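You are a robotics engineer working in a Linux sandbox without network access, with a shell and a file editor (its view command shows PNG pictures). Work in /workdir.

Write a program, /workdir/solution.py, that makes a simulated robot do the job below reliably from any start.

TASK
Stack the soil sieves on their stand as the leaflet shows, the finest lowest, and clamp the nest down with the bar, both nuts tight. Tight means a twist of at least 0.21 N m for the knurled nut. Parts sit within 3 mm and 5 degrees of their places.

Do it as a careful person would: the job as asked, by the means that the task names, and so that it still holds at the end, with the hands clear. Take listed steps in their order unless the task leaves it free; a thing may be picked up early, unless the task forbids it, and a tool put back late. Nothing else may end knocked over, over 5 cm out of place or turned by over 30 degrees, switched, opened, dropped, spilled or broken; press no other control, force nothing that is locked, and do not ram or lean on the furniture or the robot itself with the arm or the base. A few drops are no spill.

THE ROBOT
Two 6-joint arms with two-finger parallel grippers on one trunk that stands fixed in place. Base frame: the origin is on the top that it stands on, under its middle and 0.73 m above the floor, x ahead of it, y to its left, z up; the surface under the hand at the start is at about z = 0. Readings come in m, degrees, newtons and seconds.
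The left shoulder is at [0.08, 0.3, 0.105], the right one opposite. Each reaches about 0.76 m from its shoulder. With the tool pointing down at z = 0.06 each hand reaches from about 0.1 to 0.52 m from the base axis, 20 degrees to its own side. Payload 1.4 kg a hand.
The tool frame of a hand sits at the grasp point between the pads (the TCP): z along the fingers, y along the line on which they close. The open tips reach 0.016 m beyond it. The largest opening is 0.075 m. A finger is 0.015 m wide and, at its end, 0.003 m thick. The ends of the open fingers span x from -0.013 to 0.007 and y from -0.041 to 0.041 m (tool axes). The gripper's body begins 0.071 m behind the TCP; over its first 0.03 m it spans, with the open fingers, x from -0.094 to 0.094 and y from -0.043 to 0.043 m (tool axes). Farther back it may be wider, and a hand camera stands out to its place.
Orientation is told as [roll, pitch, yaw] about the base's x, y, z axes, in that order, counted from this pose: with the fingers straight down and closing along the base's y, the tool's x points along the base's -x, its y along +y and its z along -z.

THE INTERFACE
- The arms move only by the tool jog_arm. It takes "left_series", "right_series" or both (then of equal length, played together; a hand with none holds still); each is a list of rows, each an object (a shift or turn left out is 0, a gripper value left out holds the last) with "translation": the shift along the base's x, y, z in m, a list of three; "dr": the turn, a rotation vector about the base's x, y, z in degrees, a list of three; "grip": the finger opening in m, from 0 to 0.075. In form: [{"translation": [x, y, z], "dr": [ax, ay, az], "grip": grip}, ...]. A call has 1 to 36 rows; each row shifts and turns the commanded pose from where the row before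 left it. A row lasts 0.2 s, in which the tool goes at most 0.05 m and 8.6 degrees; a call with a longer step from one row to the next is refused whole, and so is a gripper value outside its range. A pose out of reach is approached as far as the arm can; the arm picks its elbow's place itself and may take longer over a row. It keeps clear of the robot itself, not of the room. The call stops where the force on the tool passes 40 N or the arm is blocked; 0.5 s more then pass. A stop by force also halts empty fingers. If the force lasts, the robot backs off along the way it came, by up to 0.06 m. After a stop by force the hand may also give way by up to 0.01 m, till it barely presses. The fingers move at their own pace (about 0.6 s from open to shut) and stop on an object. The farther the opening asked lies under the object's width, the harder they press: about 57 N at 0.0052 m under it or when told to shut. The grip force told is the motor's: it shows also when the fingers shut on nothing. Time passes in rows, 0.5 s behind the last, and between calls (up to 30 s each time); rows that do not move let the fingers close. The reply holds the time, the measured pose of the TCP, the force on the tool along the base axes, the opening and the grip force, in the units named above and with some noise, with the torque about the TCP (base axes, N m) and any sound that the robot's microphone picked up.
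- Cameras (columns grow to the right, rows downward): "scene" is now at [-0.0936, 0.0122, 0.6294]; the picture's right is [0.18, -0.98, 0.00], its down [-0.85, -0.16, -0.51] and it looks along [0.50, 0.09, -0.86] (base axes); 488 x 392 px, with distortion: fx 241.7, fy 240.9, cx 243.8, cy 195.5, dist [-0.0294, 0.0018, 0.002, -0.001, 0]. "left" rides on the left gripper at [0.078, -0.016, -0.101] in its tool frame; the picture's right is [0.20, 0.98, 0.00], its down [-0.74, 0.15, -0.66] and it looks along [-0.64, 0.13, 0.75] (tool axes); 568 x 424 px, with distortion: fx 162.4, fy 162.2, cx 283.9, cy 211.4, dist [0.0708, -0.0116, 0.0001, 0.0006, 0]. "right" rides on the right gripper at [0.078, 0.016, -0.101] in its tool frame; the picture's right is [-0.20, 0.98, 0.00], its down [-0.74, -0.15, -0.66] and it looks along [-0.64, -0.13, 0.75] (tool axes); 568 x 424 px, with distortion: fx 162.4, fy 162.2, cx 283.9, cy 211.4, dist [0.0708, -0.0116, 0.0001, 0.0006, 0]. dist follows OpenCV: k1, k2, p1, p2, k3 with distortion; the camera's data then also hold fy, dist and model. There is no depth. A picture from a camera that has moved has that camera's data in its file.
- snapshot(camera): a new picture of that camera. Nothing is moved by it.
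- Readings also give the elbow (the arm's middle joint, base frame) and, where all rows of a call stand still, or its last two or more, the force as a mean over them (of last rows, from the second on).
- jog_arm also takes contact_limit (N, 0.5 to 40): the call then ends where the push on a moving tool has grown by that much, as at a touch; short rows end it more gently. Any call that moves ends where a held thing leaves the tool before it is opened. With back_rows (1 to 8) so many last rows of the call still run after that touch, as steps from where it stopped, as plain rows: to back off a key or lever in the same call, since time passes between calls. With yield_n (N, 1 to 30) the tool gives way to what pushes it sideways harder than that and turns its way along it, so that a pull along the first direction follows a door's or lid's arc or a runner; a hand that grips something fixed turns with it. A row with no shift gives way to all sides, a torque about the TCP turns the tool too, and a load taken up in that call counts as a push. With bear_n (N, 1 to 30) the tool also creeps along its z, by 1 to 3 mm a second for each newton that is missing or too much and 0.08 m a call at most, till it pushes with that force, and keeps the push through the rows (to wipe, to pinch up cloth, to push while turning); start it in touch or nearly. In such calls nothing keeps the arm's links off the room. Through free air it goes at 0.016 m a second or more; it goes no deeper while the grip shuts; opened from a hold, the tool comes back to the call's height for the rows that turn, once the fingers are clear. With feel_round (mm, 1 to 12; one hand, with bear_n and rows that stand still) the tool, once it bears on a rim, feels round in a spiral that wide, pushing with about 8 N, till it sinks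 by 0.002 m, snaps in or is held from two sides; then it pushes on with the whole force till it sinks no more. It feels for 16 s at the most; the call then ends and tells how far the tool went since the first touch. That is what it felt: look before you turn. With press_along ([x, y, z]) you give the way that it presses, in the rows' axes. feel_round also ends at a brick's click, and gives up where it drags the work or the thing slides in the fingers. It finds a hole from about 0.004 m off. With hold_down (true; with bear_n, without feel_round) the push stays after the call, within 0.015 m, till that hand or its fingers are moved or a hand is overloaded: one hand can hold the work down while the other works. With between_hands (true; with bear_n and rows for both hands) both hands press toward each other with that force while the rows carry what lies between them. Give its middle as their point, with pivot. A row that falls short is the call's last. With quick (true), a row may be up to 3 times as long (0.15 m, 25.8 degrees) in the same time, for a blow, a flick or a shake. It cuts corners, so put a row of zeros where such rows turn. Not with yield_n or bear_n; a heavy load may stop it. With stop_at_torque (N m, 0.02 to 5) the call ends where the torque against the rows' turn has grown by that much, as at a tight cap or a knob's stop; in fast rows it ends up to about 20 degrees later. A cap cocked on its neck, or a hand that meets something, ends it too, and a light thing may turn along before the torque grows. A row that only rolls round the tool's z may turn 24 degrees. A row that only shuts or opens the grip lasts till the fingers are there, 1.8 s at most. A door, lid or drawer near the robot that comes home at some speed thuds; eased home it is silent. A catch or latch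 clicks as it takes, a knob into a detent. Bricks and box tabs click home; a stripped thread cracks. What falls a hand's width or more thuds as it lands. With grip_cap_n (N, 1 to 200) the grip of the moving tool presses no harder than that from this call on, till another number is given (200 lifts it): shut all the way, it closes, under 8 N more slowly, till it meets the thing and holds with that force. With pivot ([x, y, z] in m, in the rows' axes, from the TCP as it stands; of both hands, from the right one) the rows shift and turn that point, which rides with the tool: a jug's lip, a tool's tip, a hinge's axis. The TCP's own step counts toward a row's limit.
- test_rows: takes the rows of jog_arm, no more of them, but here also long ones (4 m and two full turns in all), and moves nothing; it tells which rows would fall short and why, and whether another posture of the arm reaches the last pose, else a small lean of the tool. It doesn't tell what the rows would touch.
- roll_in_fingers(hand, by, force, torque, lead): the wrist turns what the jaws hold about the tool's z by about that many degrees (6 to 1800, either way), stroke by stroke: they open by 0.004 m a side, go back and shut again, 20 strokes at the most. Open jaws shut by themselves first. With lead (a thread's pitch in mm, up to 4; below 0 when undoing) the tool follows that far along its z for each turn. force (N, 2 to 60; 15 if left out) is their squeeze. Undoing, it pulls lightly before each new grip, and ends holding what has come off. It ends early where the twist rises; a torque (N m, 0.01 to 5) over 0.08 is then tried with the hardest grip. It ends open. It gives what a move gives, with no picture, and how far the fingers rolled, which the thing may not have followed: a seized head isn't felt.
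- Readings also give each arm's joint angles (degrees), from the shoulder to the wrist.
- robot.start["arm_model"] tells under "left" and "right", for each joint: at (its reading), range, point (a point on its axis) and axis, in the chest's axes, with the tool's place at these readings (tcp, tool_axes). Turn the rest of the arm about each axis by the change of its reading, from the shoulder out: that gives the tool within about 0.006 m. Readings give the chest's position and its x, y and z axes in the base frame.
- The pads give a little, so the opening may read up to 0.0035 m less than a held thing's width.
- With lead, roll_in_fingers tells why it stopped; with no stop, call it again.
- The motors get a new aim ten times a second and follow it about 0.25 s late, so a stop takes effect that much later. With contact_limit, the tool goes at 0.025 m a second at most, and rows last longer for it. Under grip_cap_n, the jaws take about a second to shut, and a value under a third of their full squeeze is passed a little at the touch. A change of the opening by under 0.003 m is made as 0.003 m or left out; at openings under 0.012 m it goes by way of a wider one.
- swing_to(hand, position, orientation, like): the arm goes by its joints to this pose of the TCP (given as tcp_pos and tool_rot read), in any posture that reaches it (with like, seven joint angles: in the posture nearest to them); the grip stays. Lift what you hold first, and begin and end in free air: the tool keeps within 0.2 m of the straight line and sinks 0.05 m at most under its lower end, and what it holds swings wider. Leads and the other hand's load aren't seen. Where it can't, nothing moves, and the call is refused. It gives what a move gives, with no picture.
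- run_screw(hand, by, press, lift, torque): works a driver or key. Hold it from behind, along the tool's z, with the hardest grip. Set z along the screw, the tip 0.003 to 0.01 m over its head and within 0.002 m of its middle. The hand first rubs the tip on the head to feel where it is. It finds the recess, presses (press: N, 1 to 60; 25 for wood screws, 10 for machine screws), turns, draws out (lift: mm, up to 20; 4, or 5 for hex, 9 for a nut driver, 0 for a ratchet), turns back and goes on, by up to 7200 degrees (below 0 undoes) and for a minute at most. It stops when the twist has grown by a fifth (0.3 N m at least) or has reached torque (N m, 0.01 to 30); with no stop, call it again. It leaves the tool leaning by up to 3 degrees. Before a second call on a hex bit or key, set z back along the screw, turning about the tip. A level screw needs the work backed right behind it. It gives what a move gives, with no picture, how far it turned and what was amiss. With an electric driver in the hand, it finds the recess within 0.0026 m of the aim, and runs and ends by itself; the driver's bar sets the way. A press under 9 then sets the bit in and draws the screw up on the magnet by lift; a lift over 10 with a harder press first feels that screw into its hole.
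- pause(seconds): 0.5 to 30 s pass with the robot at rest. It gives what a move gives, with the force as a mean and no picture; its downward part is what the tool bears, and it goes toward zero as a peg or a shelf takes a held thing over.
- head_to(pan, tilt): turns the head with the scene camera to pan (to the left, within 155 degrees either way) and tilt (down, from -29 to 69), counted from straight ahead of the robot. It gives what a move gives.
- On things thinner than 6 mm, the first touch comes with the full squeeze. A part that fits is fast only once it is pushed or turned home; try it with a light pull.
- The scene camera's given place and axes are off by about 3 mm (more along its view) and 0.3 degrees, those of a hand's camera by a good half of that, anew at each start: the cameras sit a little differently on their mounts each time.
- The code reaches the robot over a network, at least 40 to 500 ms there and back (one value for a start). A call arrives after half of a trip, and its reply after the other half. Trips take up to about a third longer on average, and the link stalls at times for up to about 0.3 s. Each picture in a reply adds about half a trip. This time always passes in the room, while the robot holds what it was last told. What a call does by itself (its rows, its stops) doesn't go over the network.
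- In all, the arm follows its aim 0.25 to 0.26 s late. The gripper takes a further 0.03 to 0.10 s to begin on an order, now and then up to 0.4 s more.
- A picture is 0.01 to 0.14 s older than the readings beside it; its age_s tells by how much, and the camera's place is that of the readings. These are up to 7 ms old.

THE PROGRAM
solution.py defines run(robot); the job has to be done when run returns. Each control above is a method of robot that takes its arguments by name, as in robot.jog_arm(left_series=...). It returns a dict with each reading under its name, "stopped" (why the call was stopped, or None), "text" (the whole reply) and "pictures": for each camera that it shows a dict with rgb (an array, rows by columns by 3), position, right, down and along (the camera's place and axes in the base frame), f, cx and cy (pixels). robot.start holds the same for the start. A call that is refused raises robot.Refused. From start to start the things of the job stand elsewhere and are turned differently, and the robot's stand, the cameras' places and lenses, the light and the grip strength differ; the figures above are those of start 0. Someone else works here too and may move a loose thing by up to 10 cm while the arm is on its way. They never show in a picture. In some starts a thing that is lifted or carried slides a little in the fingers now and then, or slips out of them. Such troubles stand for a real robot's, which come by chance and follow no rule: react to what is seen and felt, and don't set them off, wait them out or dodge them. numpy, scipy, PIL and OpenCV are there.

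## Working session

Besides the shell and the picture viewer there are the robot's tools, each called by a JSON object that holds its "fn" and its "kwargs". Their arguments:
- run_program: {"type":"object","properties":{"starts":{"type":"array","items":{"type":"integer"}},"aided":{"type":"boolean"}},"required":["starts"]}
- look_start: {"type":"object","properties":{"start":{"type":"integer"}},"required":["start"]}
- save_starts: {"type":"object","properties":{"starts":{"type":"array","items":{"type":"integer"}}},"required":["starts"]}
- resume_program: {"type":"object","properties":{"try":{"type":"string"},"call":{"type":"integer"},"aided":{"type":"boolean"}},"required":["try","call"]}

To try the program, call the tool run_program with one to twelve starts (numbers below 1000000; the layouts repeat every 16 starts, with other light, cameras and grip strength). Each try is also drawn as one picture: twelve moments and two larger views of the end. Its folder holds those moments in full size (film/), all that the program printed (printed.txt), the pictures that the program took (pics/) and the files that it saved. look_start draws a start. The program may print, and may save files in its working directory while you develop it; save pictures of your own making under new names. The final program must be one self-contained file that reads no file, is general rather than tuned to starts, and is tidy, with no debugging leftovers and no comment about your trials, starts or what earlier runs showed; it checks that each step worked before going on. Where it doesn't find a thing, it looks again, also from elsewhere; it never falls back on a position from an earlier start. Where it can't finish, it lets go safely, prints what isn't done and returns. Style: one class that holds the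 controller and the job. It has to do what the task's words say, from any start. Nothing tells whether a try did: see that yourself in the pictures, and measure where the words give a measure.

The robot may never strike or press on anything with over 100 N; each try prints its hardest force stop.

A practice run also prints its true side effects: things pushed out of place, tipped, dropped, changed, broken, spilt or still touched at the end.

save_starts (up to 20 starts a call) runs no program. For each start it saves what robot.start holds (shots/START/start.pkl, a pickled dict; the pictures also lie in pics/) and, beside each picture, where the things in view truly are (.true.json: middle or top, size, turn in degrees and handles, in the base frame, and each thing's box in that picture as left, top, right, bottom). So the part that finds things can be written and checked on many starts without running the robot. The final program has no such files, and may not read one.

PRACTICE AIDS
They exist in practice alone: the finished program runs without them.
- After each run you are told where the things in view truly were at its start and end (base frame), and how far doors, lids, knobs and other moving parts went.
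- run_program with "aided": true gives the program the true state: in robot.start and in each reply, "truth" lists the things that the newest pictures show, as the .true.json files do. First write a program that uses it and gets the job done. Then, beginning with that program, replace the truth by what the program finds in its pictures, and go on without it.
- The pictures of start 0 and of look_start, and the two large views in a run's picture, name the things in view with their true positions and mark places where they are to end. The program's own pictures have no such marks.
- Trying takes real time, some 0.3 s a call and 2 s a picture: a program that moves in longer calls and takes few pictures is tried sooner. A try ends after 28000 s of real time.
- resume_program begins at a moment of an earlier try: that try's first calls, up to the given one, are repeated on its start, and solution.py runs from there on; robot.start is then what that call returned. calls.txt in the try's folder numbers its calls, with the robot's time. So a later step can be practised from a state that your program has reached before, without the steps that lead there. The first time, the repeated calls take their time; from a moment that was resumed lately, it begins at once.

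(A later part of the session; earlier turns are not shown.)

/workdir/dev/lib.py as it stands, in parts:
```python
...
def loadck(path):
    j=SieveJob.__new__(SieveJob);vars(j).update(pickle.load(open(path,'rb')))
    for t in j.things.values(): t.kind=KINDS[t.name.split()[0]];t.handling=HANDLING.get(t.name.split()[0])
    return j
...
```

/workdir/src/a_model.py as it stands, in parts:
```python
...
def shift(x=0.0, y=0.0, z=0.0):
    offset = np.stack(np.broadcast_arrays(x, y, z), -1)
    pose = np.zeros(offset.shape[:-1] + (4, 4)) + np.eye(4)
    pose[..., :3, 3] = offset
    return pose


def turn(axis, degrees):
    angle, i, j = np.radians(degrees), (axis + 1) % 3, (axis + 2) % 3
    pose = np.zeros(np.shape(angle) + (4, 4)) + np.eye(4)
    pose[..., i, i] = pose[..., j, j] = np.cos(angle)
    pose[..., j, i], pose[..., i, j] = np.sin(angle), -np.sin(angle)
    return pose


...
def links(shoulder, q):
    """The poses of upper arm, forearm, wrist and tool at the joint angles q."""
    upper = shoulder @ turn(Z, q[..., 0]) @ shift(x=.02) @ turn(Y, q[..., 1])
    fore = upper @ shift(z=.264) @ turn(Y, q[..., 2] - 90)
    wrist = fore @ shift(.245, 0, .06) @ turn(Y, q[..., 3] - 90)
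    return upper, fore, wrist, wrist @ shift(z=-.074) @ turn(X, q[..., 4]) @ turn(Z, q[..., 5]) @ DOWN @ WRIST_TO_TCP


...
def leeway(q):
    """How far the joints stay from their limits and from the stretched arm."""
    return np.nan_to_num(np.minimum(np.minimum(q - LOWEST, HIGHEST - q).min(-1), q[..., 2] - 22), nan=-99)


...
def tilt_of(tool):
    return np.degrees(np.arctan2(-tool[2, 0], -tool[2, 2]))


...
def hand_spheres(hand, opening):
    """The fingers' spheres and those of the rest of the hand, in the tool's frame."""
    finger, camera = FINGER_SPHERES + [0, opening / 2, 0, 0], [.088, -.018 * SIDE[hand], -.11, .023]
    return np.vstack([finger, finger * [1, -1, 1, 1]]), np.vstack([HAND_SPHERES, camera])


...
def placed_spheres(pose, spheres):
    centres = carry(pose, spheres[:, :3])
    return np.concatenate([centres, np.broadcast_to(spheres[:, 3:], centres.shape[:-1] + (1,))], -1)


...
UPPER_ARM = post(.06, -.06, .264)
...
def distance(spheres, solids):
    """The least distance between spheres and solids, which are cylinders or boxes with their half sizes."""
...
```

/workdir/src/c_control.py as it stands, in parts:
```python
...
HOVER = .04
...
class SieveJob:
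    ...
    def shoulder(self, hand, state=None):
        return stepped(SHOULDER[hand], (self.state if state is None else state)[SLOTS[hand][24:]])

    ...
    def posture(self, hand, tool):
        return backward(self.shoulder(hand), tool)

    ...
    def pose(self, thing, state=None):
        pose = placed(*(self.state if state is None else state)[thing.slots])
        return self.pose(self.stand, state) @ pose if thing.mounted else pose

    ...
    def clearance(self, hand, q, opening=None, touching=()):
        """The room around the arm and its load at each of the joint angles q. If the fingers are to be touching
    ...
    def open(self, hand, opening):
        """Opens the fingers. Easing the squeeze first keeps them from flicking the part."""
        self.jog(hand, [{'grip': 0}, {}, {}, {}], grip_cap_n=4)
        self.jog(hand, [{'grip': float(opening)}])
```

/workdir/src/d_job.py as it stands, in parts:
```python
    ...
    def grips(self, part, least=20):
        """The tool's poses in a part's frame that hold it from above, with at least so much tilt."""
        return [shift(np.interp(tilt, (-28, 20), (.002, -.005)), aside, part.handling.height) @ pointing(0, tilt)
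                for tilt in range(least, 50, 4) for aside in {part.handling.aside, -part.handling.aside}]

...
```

{"fn": "run_program", "kwargs": {"starts": [100,101,102,103,104,105,106,107,108,109,110,111], "aided": true}}

```text
start 100: the program ran to its end; ended at 1983 s after 691 calls; force stops 0; side effects: none; picture: runs/039_start100/film.png
truly, at the start (base frame, m): sieve stand middle [0.357, -0.117, 0.096], turned 11.0 degrees; sieve pan middle [0.614, -0.427, 0.015], turned 154.0 degrees; blue sieve middle [0.215, 0.238, 0.018], turned -92.0 degrees; green sieve middle [0.16, -0.44, 0.018], turned 81.0 degrees; yellow sieve middle [0.432, 0.094, 0.018], turned 100.0 degrees; red sieve middle [0.334, -0.305, 0.018], turned -141.0 degrees; sieve lid middle [0.257, 0.084, 0.017], turned 145.0 degrees; clamp bar middle [0.531, 0.288, 0.008], turned -29.0 degrees; knurled nut middle [0.289, -0.466, 0.01], turned -65.0 degrees; knurled nut middle [0.354, -0.527, 0.01], turned 152.0 degrees; sieve leaflet middle [0.611, -0.03, 0.133], turned -90.0 degrees; soil bag packet middle [0.64, -0.6, 0.025], turned -86.0 degrees
truly, at the end (base frame, m): sieve stand middle [0.357, -0.117, 0.096], turned 11.0 degrees; sieve pan middle [0.358, -0.117, 0.033], turned -166.0 degrees; blue sieve middle [0.359, -0.118, 0.059], turned -136.0 degrees; green sieve middle [0.359, -0.118, 0.087], turned 163.0 degrees; yellow sieve middle [0.36, -0.119, 0.115], turned 86.0 degrees; red sieve middle [0.36, -0.118, 0.143], turned -106.0 degrees; sieve lid middle [0.359, -0.119, 0.169], turned 111.0 degrees; clamp bar middle [0.358, -0.117, 0.172], turned -169.0 degrees; knurled nut middle [0.289, -0.466, 0.01], turned -65.0 degrees; knurled nut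 middle [0.344, -0.204, 0.013], turned -132.0 degrees
real 3376 s, 691 calls

start 101: the program ran to its end; ended at 1342 s after 664 calls; force stops 0; side effects: none; picture: runs/039_start101/film.png
truly, at the start (base frame, m): sieve stand middle [0.296, 0.039, 0.096], turned -17.0 degrees; sieve pan middle [0.423, -0.318, 0.015], turned -96.0 degrees; blue sieve middle [0.255, 0.407, 0.018], turned -90.0 degrees; green sieve middle [0.254, -0.317, 0.018], turned -178.0 degrees; yellow sieve middle [0.419, 0.225, 0.018], turned -81.0 degrees; red sieve middle [0.183, -0.133, 0.018], turned 18.0 degrees; sieve lid middle [0.249, 0.219, 0.017], turned -90.0 degrees; clamp bar middle [0.406, 0.534, 0.008], turned 9.0 degrees; knurled nut middle [0.534, -0.45, 0.01], turned -95.0 degrees; soil bag packet middle [0.64, -0.45, 0.025], turned -86.0 degrees; sieve leaflet middle [0.611, -0.029, 0.133], turned -91.0 degrees
truly, at the end (base frame, m): sieve stand middle [0.296, 0.039, 0.096], turned -17.0 degrees; sieve pan middle [0.296, 0.041, 0.033], turned -106.0 degrees; blue sieve middle [0.296, 0.04, 0.059], turned -117.0 degrees; green sieve middle [0.296, 0.039, 0.087], turned 141.0 degrees; yellow sieve middle [0.297, 0.039, 0.115], turned -115.0 degrees; red sieve middle [0.296, 0.038, 0.143], turned 45.0 degrees; sieve lid middle [0.297, 0.037, 0.169], turned -128.0 degrees; clamp bar middle [0.297, 0.039, 0.172], turned -17.0 degrees; knurled nut middle [0.371, 0.017, 0.19], turned 39.0 degrees; knurled nut middle [0.221, 0.062, 0.197], turned 14.0 degrees; sieve leaflet middle [0.611, -0.029, 0.133], turned -91.0 degrees
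real 2423 s, 664 calls

start 102: the program ran to its end; ended at 938 s after 417 calls; force stops 0; side effects: none; picture: runs/039_start102/film.png
truly, at the start (base frame, m): sieve stand middle [0.39, -0.018, 0.096], turned 90.0 degrees; sieve pan middle [0.437, -0.53, 0.015], turned -44.0 degrees; blue sieve middle [0.219, 0.348, 0.018], turned -92.0 degrees; green sieve middle [0.228, -0.372, 0.018], turned 120.0 degrees; yellow sieve middle [0.391, 0.159, 0.018], turned -87.0 degrees; red sieve middle [0.273, -0.199, 0.018], turned -73.0 degrees; sieve lid middle [0.251, 0.214, 0.017], turned -168.0 degrees; clamp bar middle [0.47, 0.364, 0.008], turned 87.0 degrees; knurled nut middle [0.499, -0.35, 0.01], turned -76.0 degrees; knurled nut middle [0.434, -0.36, 0.01], turned 94.0 degrees; sieve leaflet middle [0.624, -0.056, 0.133], turned -90.0 degrees; soil bag packet middle [0.64, -0.5, 0.025], turned -86.0 degrees
truly, at the end (base frame, m): sieve stand middle [0.39, -0.018, 0.096], turned 90.0 degrees; sieve pan middle [0.39, -0.017, 0.033], turned 53.0 degrees; blue sieve middle [0.39, -0.017, 0.059], turned -148.0 degrees; green sieve middle [0.39, -0.018, 0.087], turned -103.0 degrees; yellow sieve middle [0.39, -0.018, 0.115], turned -87.0 degrees; red sieve middle [0.391, -0.017, 0.143], turned -43.0 degrees; sieve lid middle [0.39, -0.018, 0.169], turned -142.0 degrees; clamp bar middle [0.389, -0.019, 0.172], turned -90.0 degrees; knurled nut middle [0.499, -0.35, 0.01], turned -76.0 degrees; knurled nut middle [0.037, -0.184, 0.016], turned 50.0 degrees
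real 1724 s, 417 calls

start 103: the program ran to its end; ended at 2372 s after 761 calls; force stops 0; side effects: none; picture: runs/039_start103/film.png
truly, at the start (base frame, m): sieve stand middle [0.247, 0.179, 0.096], turned 17.0 degrees; sieve pan middle [0.406, -0.02, 0.015], turned -12.0 degrees; blue sieve middle [0.381, 0.58, 0.018], turned -28.0 degrees; green sieve middle [0.171, -0.161, 0.018], turned -98.0 degrees; yellow sieve middle [0.422, 0.411, 0.018], turned -82.0 degrees; red sieve middle [0.157, -0.01, 0.018], turned 40.0 degrees; sieve lid middle [0.281, 0.38, 0.017], turned -108.0 degrees; clamp bar middle [0.586, 0.594, 0.008], turned 130.0 degrees; knurled nut middle [0.368, -0.137, 0.01], turned -99.0 degrees; knurled nut middle [0.607, -0.157, 0.01], turned -112.0 degrees; soil bag packet middle [0.64, -0.3, 0.025], turned -86.0 degrees; sieve leaflet middle [0.604, 0.096, 0.133], turned -93.0 degrees
truly, at the end (base frame, m): sieve stand middle [0.247, 0.179, 0.096], turned 17.0 degrees; sieve pan middle [0.247, 0.179, 0.033], turned -18.0 degrees; blue sieve middle [0.248, 0.179, 0.059], turned -67.0 degrees; green sieve middle [0.247, 0.179, 0.087], turned -29.0 degrees; yellow sieve middle [0.248, 0.179, 0.115], turned -115.0 degrees; red sieve middle [0.248, 0.179, 0.143], turned 79.0 degrees; sieve lid middle [0.249, 0.179, 0.169], turned 172.0 degrees; clamp bar middle [0.248, 0.179, 0.172], turned -163.0 degrees; knurled nut middle [0.607, -0.157, 0.01], turned -112.0 degrees
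real 3754 s, 761 calls

start 104: the program ran to its end; ended at 916 s after 408 calls; force stops 0; side effects: none; picture: runs/039_start104/film.png
truly, at the start (base frame, m): sieve stand middle [0.264, 0.003, 0.096], turned 168.0 degrees; sieve pan middle [0.437, -0.199, 0.015], turned -71.0 degrees; blue sieve middle [0.34, 0.426, 0.018], turned -95.0 degrees; green sieve middle [0.218, -0.363, 0.018], turned 23.0 degrees; yellow sieve middle [0.375, 0.227, 0.018], turned -71.0 degrees; red sieve middle [0.216, -0.171, 0.018], turned -146.0 degrees; sieve lid middle [0.215, 0.197, 0.017], turned -85.0 degrees; clamp bar middle [0.59, 0.326, 0.008], turned 59.0 degrees; knurled nut middle [0.412, -0.418, 0.01], turned -125.0 degrees; knurled nut middle [0.383, -0.522, 0.01], turned -45.0 degrees; soil bag packet middle [0.64, -0.5, 0.025], turned -86.0 degrees; sieve leaflet middle [0.62, -0.039, 0.133], turned -90.0 degrees
truly, at the end (base frame, m): sieve stand middle [0.264, 0.003, 0.096], turned 168.0 degrees; sieve pan middle [0.264, 0.002, 0.033], turned -82.0 degrees; blue sieve middle [0.265, 0.003, 0.059], turned -167.0 degrees; green sieve middle [0.265, 0.002, 0.087], turned -6.0 degrees; yellow sieve middle [0.266, 0.003, 0.115], turned -115.0 degrees; red sieve middle [0.266, 0.002, 0.143], turned -139.0 degrees; sieve lid middle [0.264, 0.002, 0.169], turned -103.0 degrees; clamp bar middle [0.265, 0.003, 0.172], turned -13.0 degrees; knurled nut middle [0.383, -0.522, 0.01], turned -45.0 degrees
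real 1758 s, 408 calls

start 105: the program ran to its end; ended at 746 s after 377 calls; force stops 0; side effects: none; picture: runs/039_start105/film.png
truly, at the start (base frame, m): sieve stand middle [0.376, -0.019, 0.096], turned 9.0 degrees; sieve pan middle [0.427, -0.19, 0.015], turned -80.0 degrees; blue sieve middle [0.299, 0.362, 0.018], turned -133.0 degrees; green sieve middle [0.279, -0.448, 0.018], turned -28.0 degrees; yellow sieve middle [0.437, 0.134, 0.018], turned 89.0 degrees; red sieve middle [0.22, -0.229, 0.018], turned 70.0 degrees; sieve lid middle [0.153, 0.022, 0.017], turned 15.0 degrees; clamp bar middle [0.508, 0.307, 0.008], turned 177.0 degrees; knurled nut middle [0.511, -0.329, 0.01], turned 77.0 degrees; knurled nut middle [0.546, -0.258, 0.01], turned 133.0 degrees; soil bag packet middle [0.64, -0.5, 0.025], turned -86.0 degrees; sieve leaflet middle [0.617, -0.004, 0.133], turned -91.0 degrees
truly, at the end (base frame, m): sieve stand middle [0.376, -0.019, 0.096], turned 9.0 degrees; sieve pan middle [0.377, -0.02, 0.033], turned -58.0 degrees; blue sieve middle [0.377, -0.019, 0.059], turned -124.0 degrees; green sieve middle [0.377, -0.019, 0.087], turned 25.0 degrees; yellow sieve middle [0.378, -0.019, 0.115], turned 81.0 degrees; red sieve middle [0.377, -0.019, 0.143], turned 90.0 degrees; sieve lid middle [0.377, -0.019, 0.169], turned -18.0 degrees; clamp bar middle [0.377, -0.019, 0.172], turned -171.0 degrees; knurled nut middle [0.115, -0.298, 0.016], turned -148.0 degrees
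real 1345 s, 377 calls

start 106: the program ran to its end; ended at 2125 s after 853 calls; force stops 0; side effects: none; picture: runs/039_start106/film.png
truly, at the start (base frame, m): sieve stand middle [0.358, 0.014, 0.096], turned -18.0 degrees; sieve pan middle [0.43, -0.172, 0.015], turned -88.0 degrees; blue sieve middle [0.319, 0.347, 0.018], turned -88.0 degrees; green sieve middle [0.225, -0.43, 0.018], turned -20.0 degrees; yellow sieve middle [0.443, 0.207, 0.018], turned -84.0 degrees; red sieve middle [0.29, -0.229, 0.018], turned 175.0 degrees; sieve lid middle [0.292, 0.18, 0.017], turned -94.0 degrees; clamp bar middle [0.526, 0.444, 0.008], turned -25.0 degrees; knurled nut middle [0.138, -0.077, 0.01], turned 147.0 degrees; knurled nut middle [0.445, -0.384, 0.01], turned -12.0 degrees; soil bag packet middle [0.64, -0.5, 0.025], turned -86.0 degrees; sieve leaflet middle [0.612, 0.011, 0.133], turned -89.0 degrees
truly, at the end (base frame, m): sieve stand middle [0.358, 0.014, 0.096], turned -18.0 degrees; sieve pan middle [0.36, 0.014, 0.033], turned -113.0 degrees; blue sieve middle [0.36, 0.013, 0.059], turned -139.0 degrees; green sieve middle [0.36, 0.013, 0.087], turned -20.0 degrees; yellow sieve middle [0.359, 0.014, 0.115], turned -114.0 degrees; red sieve middle [0.358, 0.013, 0.143], turned -155.0 degrees; sieve lid middle [0.358, 0.013, 0.169], turned -112.0 degrees; clamp bar middle [0.357, 0.015, 0.172], turned -18.0 degrees; knurled nut middle [0.432, -0.01, 0.191], turned 158.0 degrees; knurled nut middle [0.284, 0.039, 0.197], turned -25.0 degrees; sieve leaflet middle [0.637, 0.008, 0.133], turned -95.0 degrees
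real 3319 s, 853 calls

start 107: the program ran to its end; ended at 1710 s after 783 calls; force stops 0; side effects: none; picture: runs/039_start107/film.png
truly, at the start (base frame, m): sieve stand middle [0.35, -0.032, 0.096], turned 81.0 degrees; sieve pan middle [0.431, -0.224, 0.015], turned -91.0 degrees; blue sieve middle [0.338, 0.396, 0.018], turned 1.0 degrees; green sieve middle [0.339, -0.359, 0.018], turned -99.0 degrees; yellow sieve middle [0.304, 0.152, 0.018], turned -95.0 degrees; red sieve middle [0.182, -0.189, 0.018], turned 143.0 degrees; sieve lid middle [0.164, 0.039, 0.017], turned -68.0 degrees; clamp bar middle [0.536, 0.388, 0.008], turned -69.0 degrees; knurled nut middle [0.489, -0.315, 0.01], turned -127.0 degrees; knurled nut middle [0.607, -0.306, 0.01], turned 14.0 degrees; soil bag packet middle [0.64, -0.5, 0.025], turned -86.0 degrees; sieve leaflet middle [0.62, 0.026, 0.133], turned -89.0 degrees
truly, at the end (base frame, m): sieve stand middle [0.351, -0.032, 0.096], turned 81.0 degrees; sieve pan middle [0.351, -0.032, 0.033], turned -51.0 degrees; blue sieve middle [0.351, -0.032, 0.059], turned -86.0 degrees; green sieve middle [0.351, -0.033, 0.087], turned -40.0 degrees; yellow sieve middle [0.352, -0.033, 0.115], turned -115.0 degrees; red sieve middle [0.351, -0.033, 0.143], turned 171.0 degrees; sieve lid middle [0.351, -0.033, 0.169], turned -101.0 degrees; clamp bar middle [0.35, -0.032, 0.172], turned -99.0 degrees; knurled nut middle [0.362, 0.045, 0.191], turned 127.0 degrees; knurled nut middle [0.339, -0.11, 0.197], turned -65.0 degrees; sieve leaflet middle [0.62, 0.026, 0.133], turned -89.0 degrees
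real 3106 s, 783 calls

start 108: the program ran to its end; ended at 1108 s after 461 calls; force stops 0; side effects: none; picture: runs/039_start108/film.png
truly, at the start (base frame, m): sieve stand middle [0.342, 0.072, 0.096], turned -167.0 degrees; sieve pan middle [0.523, -0.243, 0.015], turned 81.0 degrees; blue sieve middle [0.304, 0.46, 0.018], turned 5.0 degrees; green sieve middle [0.304, -0.364, 0.018], turned -96.0 degrees; yellow sieve middle [0.415, 0.285, 0.018], turned -87.0 degrees; red sieve middle [0.182, -0.113, 0.018], turned -135.0 degrees; sieve lid middle [0.266, 0.27, 0.017], turned -176.0 degrees; clamp bar middle [0.558, 0.502, 0.008], turned 50.0 degrees; knurled nut middle [0.384, -0.095, 0.01], turned 6.0 degrees; knurled nut middle [0.505, -0.373, 0.01], turned 10.0 degrees; soil bag packet middle [0.64, -0.4, 0.025], turned -86.0 degrees; sieve leaflet middle [0.609, 0.08, 0.133], turned -90.0 degrees
truly, at the end (base frame, m): sieve stand middle [0.342, 0.072, 0.096], turned -167.0 degrees; sieve pan middle [0.341, 0.072, 0.033], turned 119.0 degrees; blue sieve middle [0.342, 0.072, 0.059], turned -42.0 degrees; green sieve middle [0.343, 0.072, 0.087], turned -81.0 degrees; yellow sieve middle [0.342, 0.072, 0.115], turned -117.0 degrees; red sieve middle [0.342, 0.071, 0.143], turned -104.0 degrees; sieve lid middle [0.342, 0.071, 0.169], turned 110.0 degrees; clamp bar middle [0.343, 0.072, 0.172], turned 13.0 degrees; knurled nut middle [0.428, 0.052, 0.031], turned 53.0 degrees; knurled nut middle [0.496, 0.121, 0.016], turned -89.0 degrees
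real 2162 s, 461 calls

start 109: the program ran to its end; ended at 1149 s after 360 calls; force stops 0; side effects: none; picture: runs/039_start109/film.png
truly, at the start (base frame, m): sieve stand middle [0.315, 0.048, 0.096], turned 87.0 degrees; sieve pan middle [0.426, -0.147, 0.015], turned 90.0 degrees; blue sieve middle [0.341, 0.431, 0.018], turned 95.0 degrees; green sieve middle [0.273, -0.333, 0.018], turned 13.0 degrees; yellow sieve middle [0.422, 0.228, 0.018], turned -87.0 degrees; red sieve middle [0.272, -0.161, 0.018], turned 112.0 degrees; sieve lid middle [0.249, 0.258, 0.017], turned -125.0 degrees; clamp bar middle [0.533, 0.461, 0.008], turned -176.0 degrees; knurled nut middle [0.386, -0.274, 0.01], turned -84.0 degrees; knurled nut middle [0.405, -0.396, 0.01], turned -21.0 degrees; soil bag packet middle [0.64, -0.4, 0.025], turned -86.0 degrees; sieve leaflet middle [0.621, 0.076, 0.133], turned -91.0 degrees
truly, at the end (base frame, m): sieve stand middle [0.315, 0.048, 0.096], turned 87.0 degrees; sieve pan middle [0.315, 0.048, 0.033], turned 145.0 degrees; blue sieve middle [0.315, 0.047, 0.059], turned 8.0 degrees; green sieve middle [0.316, 0.046, 0.087], turned 116.0 degrees; yellow sieve middle [0.315, 0.046, 0.115], turned -127.0 degrees; red sieve middle [0.314, 0.046, 0.143], turned 133.0 degrees; sieve lid middle [0.313, 0.045, 0.17], turned 157.0 degrees; clamp bar middle [0.415, 0.04, 0.008], turned 87.0 degrees; knurled nut middle [0.386, -0.274, 0.01], turned -84.0 degrees; knurled nut middle [0.405, -0.396, 0.01], turned -21.0 degrees
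real 2320 s, 360 calls

start 110: the program ran to its end; ended at 1219 s after 569 calls; force stops 0; side effects: none; picture: runs/039_start110/film.png
truly, at the start (base frame, m): sieve stand middle [0.331, -0.12, 0.096], turned -7.0 degrees; sieve pan middle [0.422, -0.344, 0.015], turned -147.0 degrees; blue sieve middle [0.186, 0.256, 0.018], turned -66.0 degrees; green sieve middle [0.358, -0.55, 0.018], turned 132.0 degrees; yellow sieve middle [0.292, 0.054, 0.018], turned 84.0 degrees; red sieve middle [0.201, -0.282, 0.018], turned -30.0 degrees; sieve lid middle [0.146, -0.016, 0.017], turned -173.0 degrees; clamp bar middle [0.534, 0.271, 0.008], turned 164.0 degrees; knurled nut middle [0.61, -0.356, 0.01], turned 174.0 degrees; knurled nut middle [0.161, -0.402, 0.01], turned -146.0 degrees; sieve leaflet middle [0.614, -0.049, 0.133], turned -89.0 degrees; soil bag packet middle [0.64, -0.6, 0.025], turned -86.0 degrees
truly, at the end (base frame, m): sieve stand middle [0.331, -0.12, 0.096], turned -7.0 degrees; sieve pan middle [0.332, -0.12, 0.033], turned -117.0 degrees; blue sieve middle [0.332, -0.12, 0.059], turned -173.0 degrees; green sieve middle [0.331, -0.12, 0.087], turned -168.0 degrees; yellow sieve middle [0.332, -0.119, 0.115], turned 66.0 degrees; red sieve middle [0.332, -0.119, 0.143], turned 58.0 degrees; sieve lid middle [0.332, -0.12, 0.169], turned 157.0 degrees; clamp bar middle [0.332, -0.121, 0.172], turned 173.0 degrees; knurled nut middle [0.426, -0.139, 0.19], turned -103.0 degrees; knurled nut middle [0.493, -0.075, 0.01], turned -84.0 degrees
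real 2103 s, 569 calls

start 111: the program ran to its end; ended at 1442 s after 753 calls; force stops 0; side effects: none; picture: runs/039_start111/film.png
truly, at the start (base frame, m): sieve stand middle [0.388, -0.111, 0.096], turned -106.0 degrees; sieve pan middle [0.474, -0.397, 0.015], turned -163.0 degrees; blue sieve middle [0.128, 0.152, 0.018], turned -71.0 degrees; green sieve middle [0.289, -0.585, 0.018], turned -177.0 degrees; yellow sieve middle [0.345, 0.088, 0.018], turned -60.0 degrees; red sieve middle [0.218, -0.274, 0.018], turned -83.0 degrees; sieve lid middle [0.134, -0.052, 0.017], turned -152.0 degrees; clamp bar middle [0.367, 0.282, 0.008], turned 76.0 degrees; knurled nut middle [0.356, -0.307, 0.01], turned 66.0 degrees; sieve leaflet middle [0.615, -0.097, 0.133], turned -89.0 degrees; soil bag packet middle [0.64, -0.6, 0.025], turned -86.0 degrees
truly, at the end (base frame, m): sieve stand middle [0.388, -0.111, 0.096], turned -106.0 degrees; sieve pan middle [0.387, -0.11, 0.033], turned -102.0 degrees; blue sieve middle [0.387, -0.109, 0.059], turned -124.0 degrees; green sieve middle [0.387, -0.11, 0.087], turned -80.0 degrees; yellow sieve middle [0.387, -0.11, 0.115], turned -83.0 degrees; red sieve middle [0.388, -0.11, 0.143], turned -23.0 degrees; sieve lid middle [0.388, -0.11, 0.169], turned 174.0 degrees; clamp bar middle [0.388, -0.11, 0.172], turned 74.0 degrees; knurled nut middle [0.366, -0.186, 0.19], turned -20.0 degrees; knurled nut middle [0.41, -0.036, 0.197], turned -39.0 degrees; sieve leaflet middle [0.615, -0.097, 0.133], turned -89.0 degrees
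real 2608 s, 753 calls
```

```bash
cd /workdir; cat dev/drops.py; python3 dev/drops.py 39 | cut -c1-220
```

```text
# drops.py run : what became of each dropped part
import sys,re,glob
for d in sorted(glob.glob('/workdir/runs/%03d_start%s'%(int(sys.argv[1]),(sys.argv[2:]+['*'])[0]))):
    print('####',d[14:]);cur=None;last=None;k=0
    def flush():
        global last,k
        if last: print('    !',last,'x%d'%k if k>1 else '')
        last,k=None,0
    for l in open(d+'/out.txt'):
        l=l.rstrip()
        if l.startswith('DROP'): flush();cur=l.split()[1];print(l,end=' ');first=True
        elif 'dropped near' in l: print([round(float(x),2) for x in l.strip()[14:-1].split()],end=' ')
        elif l.startswith('== MARK failed'): n=l.split()[3]
        elif l.startswith('   ALL') and cur and first:
            first=False;A=eval(l[6:]);key={'pan':'sieve ','lid':'sieve ','bar':'clamp','nut':'knurl'}.get(cur,cur[:3])
            print('->',[(c,t) for n,c,t in A if n.startswith(key) and c[2] not in(.096,.033)])
        elif 'Could not' in l and 'left the tool' not in l:
            m=l.split(': ',1)[1][:80]
            if m!=last: flush()
            last=m;k+=1
        elif 'MARK next' in l and cur: flush();print('    done',re.sub(r' real.*','',l[13:]));cur=None
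        elif re.search('Not done|Traceback|Error',l): flush();print(l[:40])
#### 039_start100
    ! the fingers did not close cleanly on the green. 
    ! the lid does not sit right. 
    ! the lid does not go into its seat. 
DROP nut 1 row 20 of 29 [0.32, -0.16, 0.21] -> [([0.289, -0.466, 0.01], 0), ([0.344, -0.204, 0.013], 39)]
    ! the nut 1 was not where it had been. x7
    ! the nut 1 is out of reach. 
    ! the nut 1 is not to be found. 
Not done: put on nut 1, run down nut 1, 
#### 039_start101
DROP lid row 2 of 22 [0.33, 0.19, 0.09] -> [([0.301, 0.199, 0.017], 0)]
    done fit the bar 212
DROP nut 1 row 17 of 49 [0.29, -0.29, 0.08] -> [([0.298, -0.39, 0.01], 180), ([0.534, -0.45, 0.01], 0)]
DROP nut 1 row 9 of 19 [0.45, 0.09, 0.19] -> [([0.5, 0.17, 0.016], 90), ([0.534, -0.45, 0.01], 0)]
DROP nut 1 row 2 of 17 [0.37, -0.11, 0.08] -> [([0.386, -0.126, 0.01], 0), ([0.534, -0.45, 0.01], 0)]
    done run down nut 1 428
DROP nut 2 row 20 of 42 [0.15, -0.06, 0.08] -> [([0.371, 0.017, 0.19], 0), ([0.207, -0.078, 0.01], 0)]
DROP nut 2 row 2 of 21 [0.19, -0.06, 0.08] -> [([0.371, 0.017, 0.19], 0), ([0.212, -0.076, 0.013], 38)]
    ! the nut 2 was not where it had been. x3
DROP nut 2 row 0 of 21 [0.24, -0.07, 0.07] -> [([0.371, 0.017, 0.19], 0), ([0.209, -0.076, 0.01], 0)]
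    done run down nut 2 664
#### 039_start102
DROP blue row 31 of 38 [0.3, -0.02, 0.11] -> [([0.284, -0.025, 0.027], 13)]
    done fit the green 105
DROP lid row 6 of 16 [0.29, 0.03, 0.22] -> [([0.291, 0.065, 0.026], 13)]
    done fit the bar 236
DROP bar row 9 of 40 [0.48, 0.24, 0.12] -> [([0.479, 0.266, 0.008], 0)]
    done put on nut 1 288
DROP nut 1 row 14 of 25 [0.45, -0.13, 0.2] -> [([0.499, -0.35, 0.01], 0), ([0.433, -0.196, 0.016], 90)]
DROP nut 1 row 16 of 22 [0.35, 0.05, 0.22] -> [([0.499, -0.35, 0.01], 0), ([0.037, -0.184, 0.016], 90)]
    ! the nut 1 is out of reach. x8
Not done: put on nut 1, run down nut 1, 
#### 039_start103
    ! the green was not where it had been. 
DROP nut 1 row 5 of 21 [0.42, -0.02, 0.08] -> []
DROP nut 1 row 4 of 22 [0.5, 0.23, 0.08] -> []
DROP nut 1 row 21 of 25 [0.32, 0.2, 0.22] -> [([0.36, 0.205, 0.013], 39), ([0.607, -0.157, 0.01], 0)]
    ! the nut 1 is not to be found. 
    ! the nut 1 is out of reach. 
    ! the nut 1 was not where it had been. 
    ! the nut 1 is not to be found. x2
    ! the nut 1 was not where it had been. 
    ! the nut 1 is out of reach. 
Not done: put on nut 1, run down nut 1, 
#### 039_start104
DROP bar row 22 of 27 [0.28, 0.01, 0.22] -> []
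    done put on nut 1 244
DROP nut 1 row 17 of 23 [0.37, -0.03, 0.21] -> [([0.389, -0.042, 0.01], 0), ([0.383, -0.522, 0.01], 0)]
    ! the nut 1 was not where it had been. x2
    ! the nut 1 is out of reach. 
    ! the nut 1 was not where it had been. x6
Not done: put on nut 1, run down nut 1, 
#### 039_start105
DROP bar row 7 of 20 [0.44, 0.13, 0.14] -> [([0.422, 0.193, 0.008], 0)]
    done put on nut 1 243
DROP nut 1 row 13 of 18 [0.47, -0.02, 0.22] -> [([0.511, -0.329, 0.01], 0), ([0.492, -0.004, 0.016], 90)]
    ! the nut 1 is out of reach. 
    ! the nut 1 was not where it had been. 
DROP nut 1 row 15 of 24 [0.38, -0.08, 0.21] -> [([0.115, -0.299, 0.016], 90)]
    ! the nut 1 is out of reach. 
    ! the nut 1 was not where it had been. 
    ! the nut 1 is out of reach. 
    ! the nut 1 was not where it had been. x3
Not done: put on nut 1, run down nut 1, 
#### 039_start106
    ! the red was not where it had been. 
DROP bar row 19 of 24 [0.37, 0.03, 0.23] -> [([0.424, 0.191, 0.008], 0)]
    done put on nut 1 259
DROP nut 1 row 2 of 19 [0.16, -0.09, 0.12] -> [([0.103, -0.067, 0.01], 180), ([0.445, -0.384, 0.01], 0)]
DROP nut 1 row 0 of 27 [0.4, -0.23, 0.08] -> []
    ! the nut 1 was not where it had been. x2
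DROP nut 1 row 1 of 22 [0.25, 0.2, 0.1] -> [([0.227, 0.252, 0.01], 0)]
    done run down nut 1 457
DROP nut 2 row 17 of 37 [0.17, 0.0, 0.08] -> []
DROP nut 2 row 11 of 16 [0.28, 0.03, 0.21] -> [([0.432, -0.01, 0.191], 0), ([0.263, -0.005, 0.028], 0)]
    ! the nut 2 was not where it had been. x3
DROP nut 2 row 11 of 27 [0.35, -0.1, 0.09] -> []
    done run down nut 2 853
#### 039_start107
DROP green row 2 of 23 [0.29, -0.19, 0.08] -> [([0.329, -0.296, 0.018], 0)]
    done fit the yellow 127
DROP bar row 2 of 27 [0.47, 0.29, 0.08] -> [([0.498, 0.361, 0.008], 0)]
    done put on nut 1 254
DROP nut 1 row 6 of 22 [0.45, -0.14, 0.1] -> [([0.476, -0.186, 0.01], 0), ([0.607, -0.306, 0.01], 0)]
DROP nut 1 row 2 of 15 [0.41, -0.17, 0.17] -> [([0.43, -0.174, 0.01], 0), ([0.607, -0.306, 0.01], 0)]
DROP nut 1 row 7 of 12 [0.35, -0.12, 0.22] -> [([0.38, -0.128, 0.028], 0), ([0.607, -0.306, 0.01], 0)]
    done run down nut 1 418
DROP nut 2 row 4 of 27 [0.53, -0.22, 0.08] -> [([0.362, 0.045, 0.191], 0), ([0.504, -0.283, 0.01], 180)]
    ! the nut 2 was not where it had been. x2
DROP nut 2 row 22 of 30 [0.36, -0.18, 0.21] -> [([0.362, 0.045, 0.191], 0), ([0.22, -0.336, 0.01], 180)]
    ! the nut 2 was not where it had been. x2
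DROP nut 2 row 7 of 32 [0.17, -0.09, 0.08] -> [([0.362, 0.045, 0.191], 0), ([0.099, -0.102, 0.01], 180)]
    done run down nut 2 783
#### 039_start108
DROP lid row 0 of 26 [0.37, 0.3, 0.08] -> [([0.3, 0.337, 0.017], 0)]
    done fit the bar 204
DROP nut 1 row 14 of 18 [0.41, 0.09, 0.22] -> [([0.428, 0.052, 0.031], 38), ([0.505, -0.373, 0.01], 0)]
    ! the nut 1 was not where it had been. 
    ! the nut 1 is out of reach. 
    ! the nut 1 was not where it had been. 
DROP nut 1 row 13 of 26 [0.53, 0.02, 0.12] -> [([0.496, 0.119, 0.016], 90)]
    ! the nut 1 was not where it had been. 
    ! the nut 1 is out of reach. 
    ! the nut 1 was not where it had been. x3
Not done: put on nut 1, run down nut 1, 
#### 039_start109
DROP bar row 31 of 37 [0.34, 0.06, 0.22] -> [([0.415, 0.04, 0.008], 180)]
    ! the fingers met something over the bar. 
    ! the bar is out of reach. 
    ! the bar was not where it had been. 
    ! the bar is out of reach. x6
Not done: fit the bar, put on nut 1, run
#### 039_start110
DROP blue row 19 of 23 [0.35, -0.16, 0.09] -> [([0.33, -0.04, 0.041], 37)]
    done fit the green 113
DROP lid row 5 of 19 [0.29, 0.01, 0.15] -> [([0.272, 0.031, 0.017], 0)]
    done fit the bar 259
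DROP bar row 4 of 27 [0.41, 0.18, 0.09] -> [([0.45, 0.223, 0.008], 0)]
    done put on nut 1 315
    ! the nut 1 is out of reach. x3
DROP nut 1 row 18 of 22 [0.41, -0.13, 0.22] -> [([0.426, -0.139, 0.19], 8)]
    ! the nut 1 was not where it had been. 
DROP nut 1 row 3 of 26 [0.33, -0.24, 0.12] -> [([0.426, -0.139, 0.19], 8), ([0.301, -0.284, 0.01], 180)]
DROP nut 1 row 7 of 23 [0.42, -0.03, 0.12] -> [([0.426, -0.139, 0.19], 8), ([0.493, -0.075, 0.01], 180)]
    ! the nut 1 was not where it had been. x3
Not done: put on nut 1, run down nut 1, 
#### 039_start111
DROP lid row 9 of 18 [0.35, -0.06, 0.2] -> [([0.332, -0.016, 0.028], 15)]
    done fit the bar 221
DROP bar row 3 of 23 [0.32, 0.15, 0.08] -> [([0.317, 0.237, 0.008], 0)]
    done put on nut 1 280
DROP nut 1 row 0 of 21 [0.39, -0.28, 0.08] -> [([0.358, -0.308, 0.01], 0), ([0.588, -0.481, 0.01], 0)]
DROP nut 1 row 10 of 25 [0.43, -0.3, 0.09] -> [([0.357, -0.361, 0.01], 180), ([0.588, -0.481, 0.01], 0)]
    ! the nut 1 is not seen in the fingers. 
DROP nut 1 row 8 of 14 [0.4, -0.0, 0.23] -> [([0.309, -0.052, 0.016], 90)]
    done run down nut 1 462
DROP nut 2 row 15 of 26 [0.49, -0.13, 0.19] -> [([0.366, -0.186, 0.19], 0), ([0.43, -0.297, 0.01], 180)]
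DROP nut 2 row 10 of 14 [0.41, -0.04, 0.22] -> [([0.366, -0.186, 0.19], 0), ([0.357, 0.024, 0.016], 90)]
    ! the nut 2 was not where it had been. 
DROP nut 2 row 2 of 14 [0.39, 0.09, 0.14] -> [([0.366, -0.186, 0.19], 0), ([0.356, 0.065, 0.01], 180)]
    done run down nut 2 753
```

```bash
cd /workdir; grep -n "MARK\|CHOOSE\|Could not\|DROP\|seek" runs/039_start110/out.txt | awk 'NR>20' | cut -c1-170 | sed -n 1,75p
```

```text
169:DROP blue row 19 of 23
173:Could not fit the blue yet: the right arm was stopped: the held thing left the tool.
175:== MARK failed 76 real 408 [([0.331, -0.12, 0.096], 0)]
189:  seek @82 blue True ['0.36', '0.63', '0.63', '0.39', '0.16', '0.40', '0.44', '0.11', '0.48', '0.00', '0.17', '0.26', '0.34', '0.21', '0.63', '0.11', '0.12', '0.53', 
192:CHOOSE blue 0 3.94 right ('tilt 32', array([-0.005 , -0.0488,  0.031 ])) 0.9s
241:== MARK next fit the green 113 real 486 [([0.331, -0.12, 0.096], 0), ([0.358, -0.55, 0.018], 0)]
248:CHOOSE green 0 3.96 right ('tilt 32', array([-0.005 , -0.0488,  0.031 ])) 3.3s
285:== MARK next fit the yellow 138 real 541 [([0.331, -0.12, 0.096], 0), ([0.292, 0.054, 0.018], 0)]
292:CHOOSE yellow 0 3.99 right ('tilt 28', array([-0.005 , -0.0488,  0.031 ])) 1.1s
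330:== MARK next fit the red 163 real 594 [([0.331, -0.12, 0.096], 0), ([0.201, -0.282, 0.018], 0)]
336:CHOOSE red 0 3.88 right ('tilt 28', array([-0.005 ,  0.0488,  0.031 ])) 2.3s
375:== MARK next fit the lid 189 real 651 [([0.331, -0.12, 0.096], 0), ([0.146, -0.016, 0.017], 0)]
380:CHOOSE lid 0 4.00 right ('tilt 28', array([-0.005 ,  0.    ,  0.0295])) 1.1s
392:DROP lid row 5 of 19
396:Could not fit the lid yet: the right arm was stopped: the held thing left the tool.
398:== MARK failed 203 real 678 [([0.331, -0.12, 0.096], 0)]
406:  seek @209 lid True ['0.89', '0.42', '0.37', '0.19', '0.23', '0.22', '0.25', '0.35', '0.55', '0.31', '0.55', '0.39', '0.56', '0.17', '0.55', '0.31', '0.20', '0.16', 
409:CHOOSE lid 0 4.00 right ('tilt 28', array([-0.005 ,  0.    ,  0.0295])) 1.8s
424:Could not fit the lid yet: the right arm was stopped: stopped in row 5 (right hand): the held thing left the tool; the commanded pose is now the measured one.
426:== MARK failed 222 real 739 [([0.331, -0.12, 0.096], 0)]
434:  seek @228 lid True ['0.85', '0.13', '0.11', '0.04', '0.36', '0.11', '0.16', '0.05', '0.29', '0.33', '0.25', '0.05', '0.30', '0.05', '0.33', '0.28', '0.30', '0.25', 
437:CHOOSE lid 0 4.00 right ('tilt 28', array([-0.005 ,  0.    ,  0.0295])) 3.3s
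486:== MARK next fit the bar 259 real 824 [([0.331, -0.12, 0.096], 0), ([0.534, 0.271, 0.008], 0)]
490:CHOOSE bar 0 2.94 left ('tilt 48', array([-0.005 ,  0.    ,  0.0185])) 0.3s
503:DROP bar row 4 of 27
507:Could not fit the bar yet: the left arm was stopped: the held thing left the tool.
509:== MARK failed 274 real 854 [([0.331, -0.12, 0.096], 0)]
517:  seek @280 bar True ['0.75', '0.30', '0.75']
520:CHOOSE bar 0 2.94 left ('tilt 48', array([-0.005 ,  0.    ,  0.0185])) 0.4s
576:== MARK next put on nut 1 315 real 1070 [([0.331, -0.12, 0.096], 0)]
580:CHOOSE nut 1 -1 -1.00 None None 0.9s
581:CHOOSE nut 2 1 3.94 right ('tilt 28', array([-0.005 ,  0.    ,  0.0195])) 1.1s
582:CHOOSE nut 1 1 -1.00 None None 0.8s
583:CHOOSE nut 2 -1 3.94 right ('tilt 28', array([-0.005 ,  0.    ,  0.0195])) 0.9s
584:CHOOSE nut 1 -1 -1.00 None None 0.6s
585:Could not put on nut 1 yet: the nut 1 is out of reach.
587:== MARK failed 318 real 1082 [([0.331, -0.12, 0.096], 0)]
592:  seek @323 nut 1 False ['0.29', '0.25', '0.29', '0.27', '0.23']
597:  seek @326 nut 1 False ['0.33', '0.00']
603:  seek @331 nut 1 False ['0.30', '0.27', '0.29', '0.30']
606:  seek @333 nut 1 False ['0.06', '0.21', '0.17', '0.23']
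612:  seek @338 nut 1 False ['0.13', '0.00', '0.22']
617:  seek @341 nut 1 False ['0.02', '0.00', '0.00']
622:  seek @344 nut 1 False ['0.18', '0.00', '0.00', '0.00', '0.00', '0.20']
625:  seek @346 nut 1 False ['0.02', '0.08', '0.00', '0.00', '0.00', '0.00', '0.00']
628:  seek @348 nut 1 False ['0.30', '0.18', '0.24', '0.00']
632:  seek @350 nut 1 True ['0.83', '0.04', '0.00', '0.00', '0.00', '0.04', '0.83']
636:  seek @352 nut 1 True ['0.83', '0.00', '0.00', '0.82']
639:CHOOSE nut 1 -1 -1.00 None None 1.1s
640:CHOOSE nut 2 1 3.94 right ('tilt 28', array([-0.005 ,  0.    ,  0.0195])) 1.4s
641:CHOOSE nut 1 1 -1.00 None None 0.9s
642:CHOOSE nut 2 -1 3.94 right ('tilt 28', array([-0.005 ,  0.    ,  0.0195])) 1.1s
643:CHOOSE nut 1 -1 -1.00 None None 0.7s
644:Could not put on nut 1 yet: the nut 1 is out of reach.
646:== MARK failed 354 real 1238 [([0.331, -0.12, 0.096], 0)]
652:  seek @360 nut 1 False ['0.07']
657:  seek @363 nut 1 False ['0.15', '0.19', '0.17']
663:  seek @368 nut 1 False ['0.34', '0.33']
668:  seek @371 nut 1 False ['0.28']
674:  seek @376 nut 1 False ['0.00', '0.00', '0.00', '0.01', '0.10', '0.16', '0.00']
677:  seek @378 nut 1 False ['0.19', '0.12', '0.05', '0.22', '0.21', '0.27', '0.08', '0.11']
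680:  seek @380 nut 1 False ['0.21', '0.09', '0.16', '0.13', '0.16', '0.23', '0.12', '0.21']
684:  seek @382 nut 1 True ['0.93', '0.00', '0.00', '0.00', '0.93']
688:  seek @384 nut 1 True ['0.93', '0.00', '0.00', '0.00', '0.00', '0.93']
691:CHOOSE nut 1 -1 -1.00 None None 0.7s
692:CHOOSE nut 2 1 3.94 right ('tilt 28', array([-0.005 ,  0.    ,  0.0195])) 0.9s
693:CHOOSE nut 1 1 -1.00 None None 0.6s
694:CHOOSE nut 2 -1 3.94 right ('tilt 28', array([-0.005 ,  0.    ,  0.0195])) 1.1s
695:CHOOSE nut 1 -1 -1.00 None None 0.9s
696:Could not put on nut 1 yet: the nut 1 is out of reach.
698:== MARK failed 386 real 1369 [([0.331, -0.12, 0.096], 0)]
704:  seek @392 nut 1 False ['0.31', '0.33']
709:  seek @395 nut 1 True ['0.04', '0.96', '0.02', '0.00', '0.00', '0.00', '0.97']
712:CHOOSE nut 1 -1 3.24 right ('tilt 32', array([-0.005 ,  0.    ,  0.0195])) 0.6s
713:CHOOSE nut 2 1 3.24 right ('tilt 32', array([-0.005 ,  0.    ,  0.0195])) 0.8s
```

```bash
cd /workdir; sed -n 576,588p runs/039_start110/out.txt | cut -c1-600; cat > dev/t.py <<'EOF'
exec(open('/workdir/dev/lib.py').read())
j=loadck('/workdir/runs/039_start110/ck_315.pkl')
for n in j.nuts: print(j.state[n.slots])
print(j.walls)
n=j.nuts[0];hand='right'
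for g in j.grips(n,-28):
    tools=j.pose(n)@turn(Z,np.arange(0,360,6))@g
    low,high=j.posture(hand,tools),j.posture(hand,shift(z=HOVER)@tools)
    free=np.minimum(j.leeway(hand,low),j.leeway(hand,high))
    ok=free>=1
    s=''
    if ok.any():
        room=j.clearance(hand,np.array([low[ok],high[ok]]),.05,[n]).min(0)
        q=low[ok][room.argmax()]
        (upper,_,_,tool)=links(j.shoulder(hand),high[ok][room.argmax()]);f,b=hand_spheres(hand,.05)
        s='room %.3f self %.3f'%(room.max(),distance(placed_spheres(inv(upper)@tool,np.vstack([f,b])),[UPPER_ARM])),q
    print('%.0f'%tilt_of(g),'free %.1f'%free.max(),ok.sum(),s)
EOF
OMP_NUM_THREADS=1 python3 dev/t.py
```

```text
== MARK next put on nut 1 315 real 1070 [([0.331, -0.12, 0.096], 0)]
  route left 3 1.0s room 0.009
  #316 jog_ l 18 t579.9 [0.2815, 0.2936, 0.4409] F [0.3, 2.1, -2.8] T [-0.04, -0.02, -0.01] w 0.0639 0.0   
  @317 s sight stand True sc 0.74 ev 316 su 0.5 d [ 0.1 -0.4  0.3 -0.1  0.1  0.1] [0.334, -0.1181, 0.0, 173.3281]
CHOOSE nut 1 -1 -1.00 None None 0.9s
CHOOSE nut 2 1 3.94 right ('tilt 28', array([-0.005 ,  0.    ,  0.0195])) 1.1s
CHOOSE nut 1 1 -1.00 None None 0.8s
CHOOSE nut 2 -1 3.94 right ('tilt 28', array([-0.005 ,  0.    ,  0.0195])) 0.9s
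CHOOSE nut 1 -1 -1.00 None None 0.6s
Could not put on nut 1 yet: the nut 1 is out of reach.
   ALL [('sieve ', [0.331, -0.12, 0.096], 0), ('sieve ', [0.332, -0.12, 0.033], 0), ('blue s', [0.332, -0.12, 0.059], 0), ('green ', [0.331, -0.12, 0.087], 0), ('yellow', [0.332, -0.119, 0.115], 0), ('red si', [0.332, -0.119, 0.143], 0), ('sieve ', [0.332, -0.12, 0.169], 0), ('clamp ', [0.332, -0.121, 0.172], 0), ('knurle', [0.61, -0.356, 0.01], 0), ('knurle', [0.161, -0.402, 0.01], 0)]
== MARK failed 318 real 1082 [([0.331, -0.12, 0.096], 0)]
  @319 s sight stand True sc 0.75 ev 316 su 0.3 d [ 0.  -0.3  0.2 -0.1  0.1  0.1] [0.334, -0.1181, 0.0, 173.3259]
[ 0.1651 -0.4026  0.      0.      0.      0.    ]
[ 0.6153 -0.3546  0.      0.      0.      0.    ]
[(array([[ 1.    ,  0.    ,  0.    ,  0.    ],
       [ 0.    ,  1.    ,  0.    , -1.3818],
       [ 0.    ,  0.    ,  1.    ,  0.5   ],
       [ 0.    ,  0.    ,  0.    ,  1.    ]]), array([1.    , 0.6182, 0.5   ])), (array([[1.    , 0.    , 0.    , 0.    ],
       [0.    , 1.    , 0.    , 1.2682],
       [0.    , 0.    , 1.    , 0.5   ],
       [0.    , 0.    , 0.    , 1.    ]]), array([1.    , 0.7318, 0.5   ]))]
-28 free 19.8 57 ('room 0.020 self 0.025', array([-73.4742,   9.4999, 130.9275,  66.0567,   9.5472, -20.6184]))
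-24 free 19.9 55 ('room 0.024 self 0.024', array([-75.1637,   4.1611, 134.1643,  63.6488,   9.7189, -25.2502]))
-20 free 20.0 53 ('room 0.021 self 0.023', array([-71.37  ,   1.2265, 134.9677,  62.5098,   7.3355, -23.6888]))
-16 free 20.2 51 ('room 0.019 self 0.019', array([-70.0942,  -2.9656, 136.9724,  60.8894,   6.0438, -25.3463]))
-12 free 20.6 49 ('room 0.015 self 0.015', array([-68.6396,  -7.1849, 138.956 ,  59.3891,   4.6035, -27.105 ]))
-8 free 21.4 48 ('room 0.011 self 0.011', array([-66.9781, -11.4205, 140.9096,  58.0239,   2.9918, -28.9835]))
-4 free 22.9 46 ('room 0.009 self 0.011', array([-63.469 , -14.8917, 142.3182,  56.7227,   0.929 , -26.6189]))
0 free 24.5 45 ('room 0.003 self 0.006', array([-61.5961, -19.2567, 144.3245,  55.5336,  -0.8447, -28.494 ]))
4 free 26.1 43 ('room 0.001 self 0.002', array([-59.4346, -23.621 , 146.2808,  54.5283,  -2.8582, -30.5449]))
8 free 26.9 41 ('room -0.006 self -0.003', array([-56.9319, -27.9559, 148.1761,  53.7298,  -5.1532, -32.8093]))
12 free 25.1 39 ('room -0.011 self -0.006', array([-54.0256, -32.2199, 149.9979,  53.1633,  -7.7776, -35.3348]))
16 free 24.2 38 ('room -0.011 self -0.010', array([-49.3933, -28.9824, 148.3213,  62.7772, -16.6431, -94.9025]))
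20 free 23.2 36 ('room -0.008 self -0.008', array([ -44.2336,  -26.1577,  147.2279,   65.457 ,  -19.8321, -106.8842]))
24 free 22.5 34 ('room -0.008 self -0.006', array([-66.3608, -24.6876, 146.7228,  66.3898,  21.837 , 109.7372]))
28 free 21.5 32 ('room -0.007 self -0.006', array([ -34.4523,  -22.9258,  146.6825,   67.3368,  -26.7121, -112.0985]))
32 free 20.9 30 ('room -0.005 self -0.005', array([-76.0091, -21.2899, 146.3286,  68.343 ,  28.5037, 115.1348]))
36 free 20.1 28 ('room -0.006 self -0.006', array([-81.2733, -20.8383, 147.0805,  68.589 ,  32.2686, 115.2982]))
40 free 18.4 26 ('room -0.009 self -0.008', array([-86.6867, -20.5796, 148.1702,  68.8312,  36.0123, 115.7781]))
44 free 17.6 24 ('room -0.013 self -0.009', array([-92.2756, -20.4481, 149.5758,  69.1165,  39.7098, 116.6507]))
48 free 15.4 18 ('room -0.021 self -0.010', array([  -6.9362,  -22.3758,  152.8535,   68.6911,  -45.2416, -114.757 ]))
```

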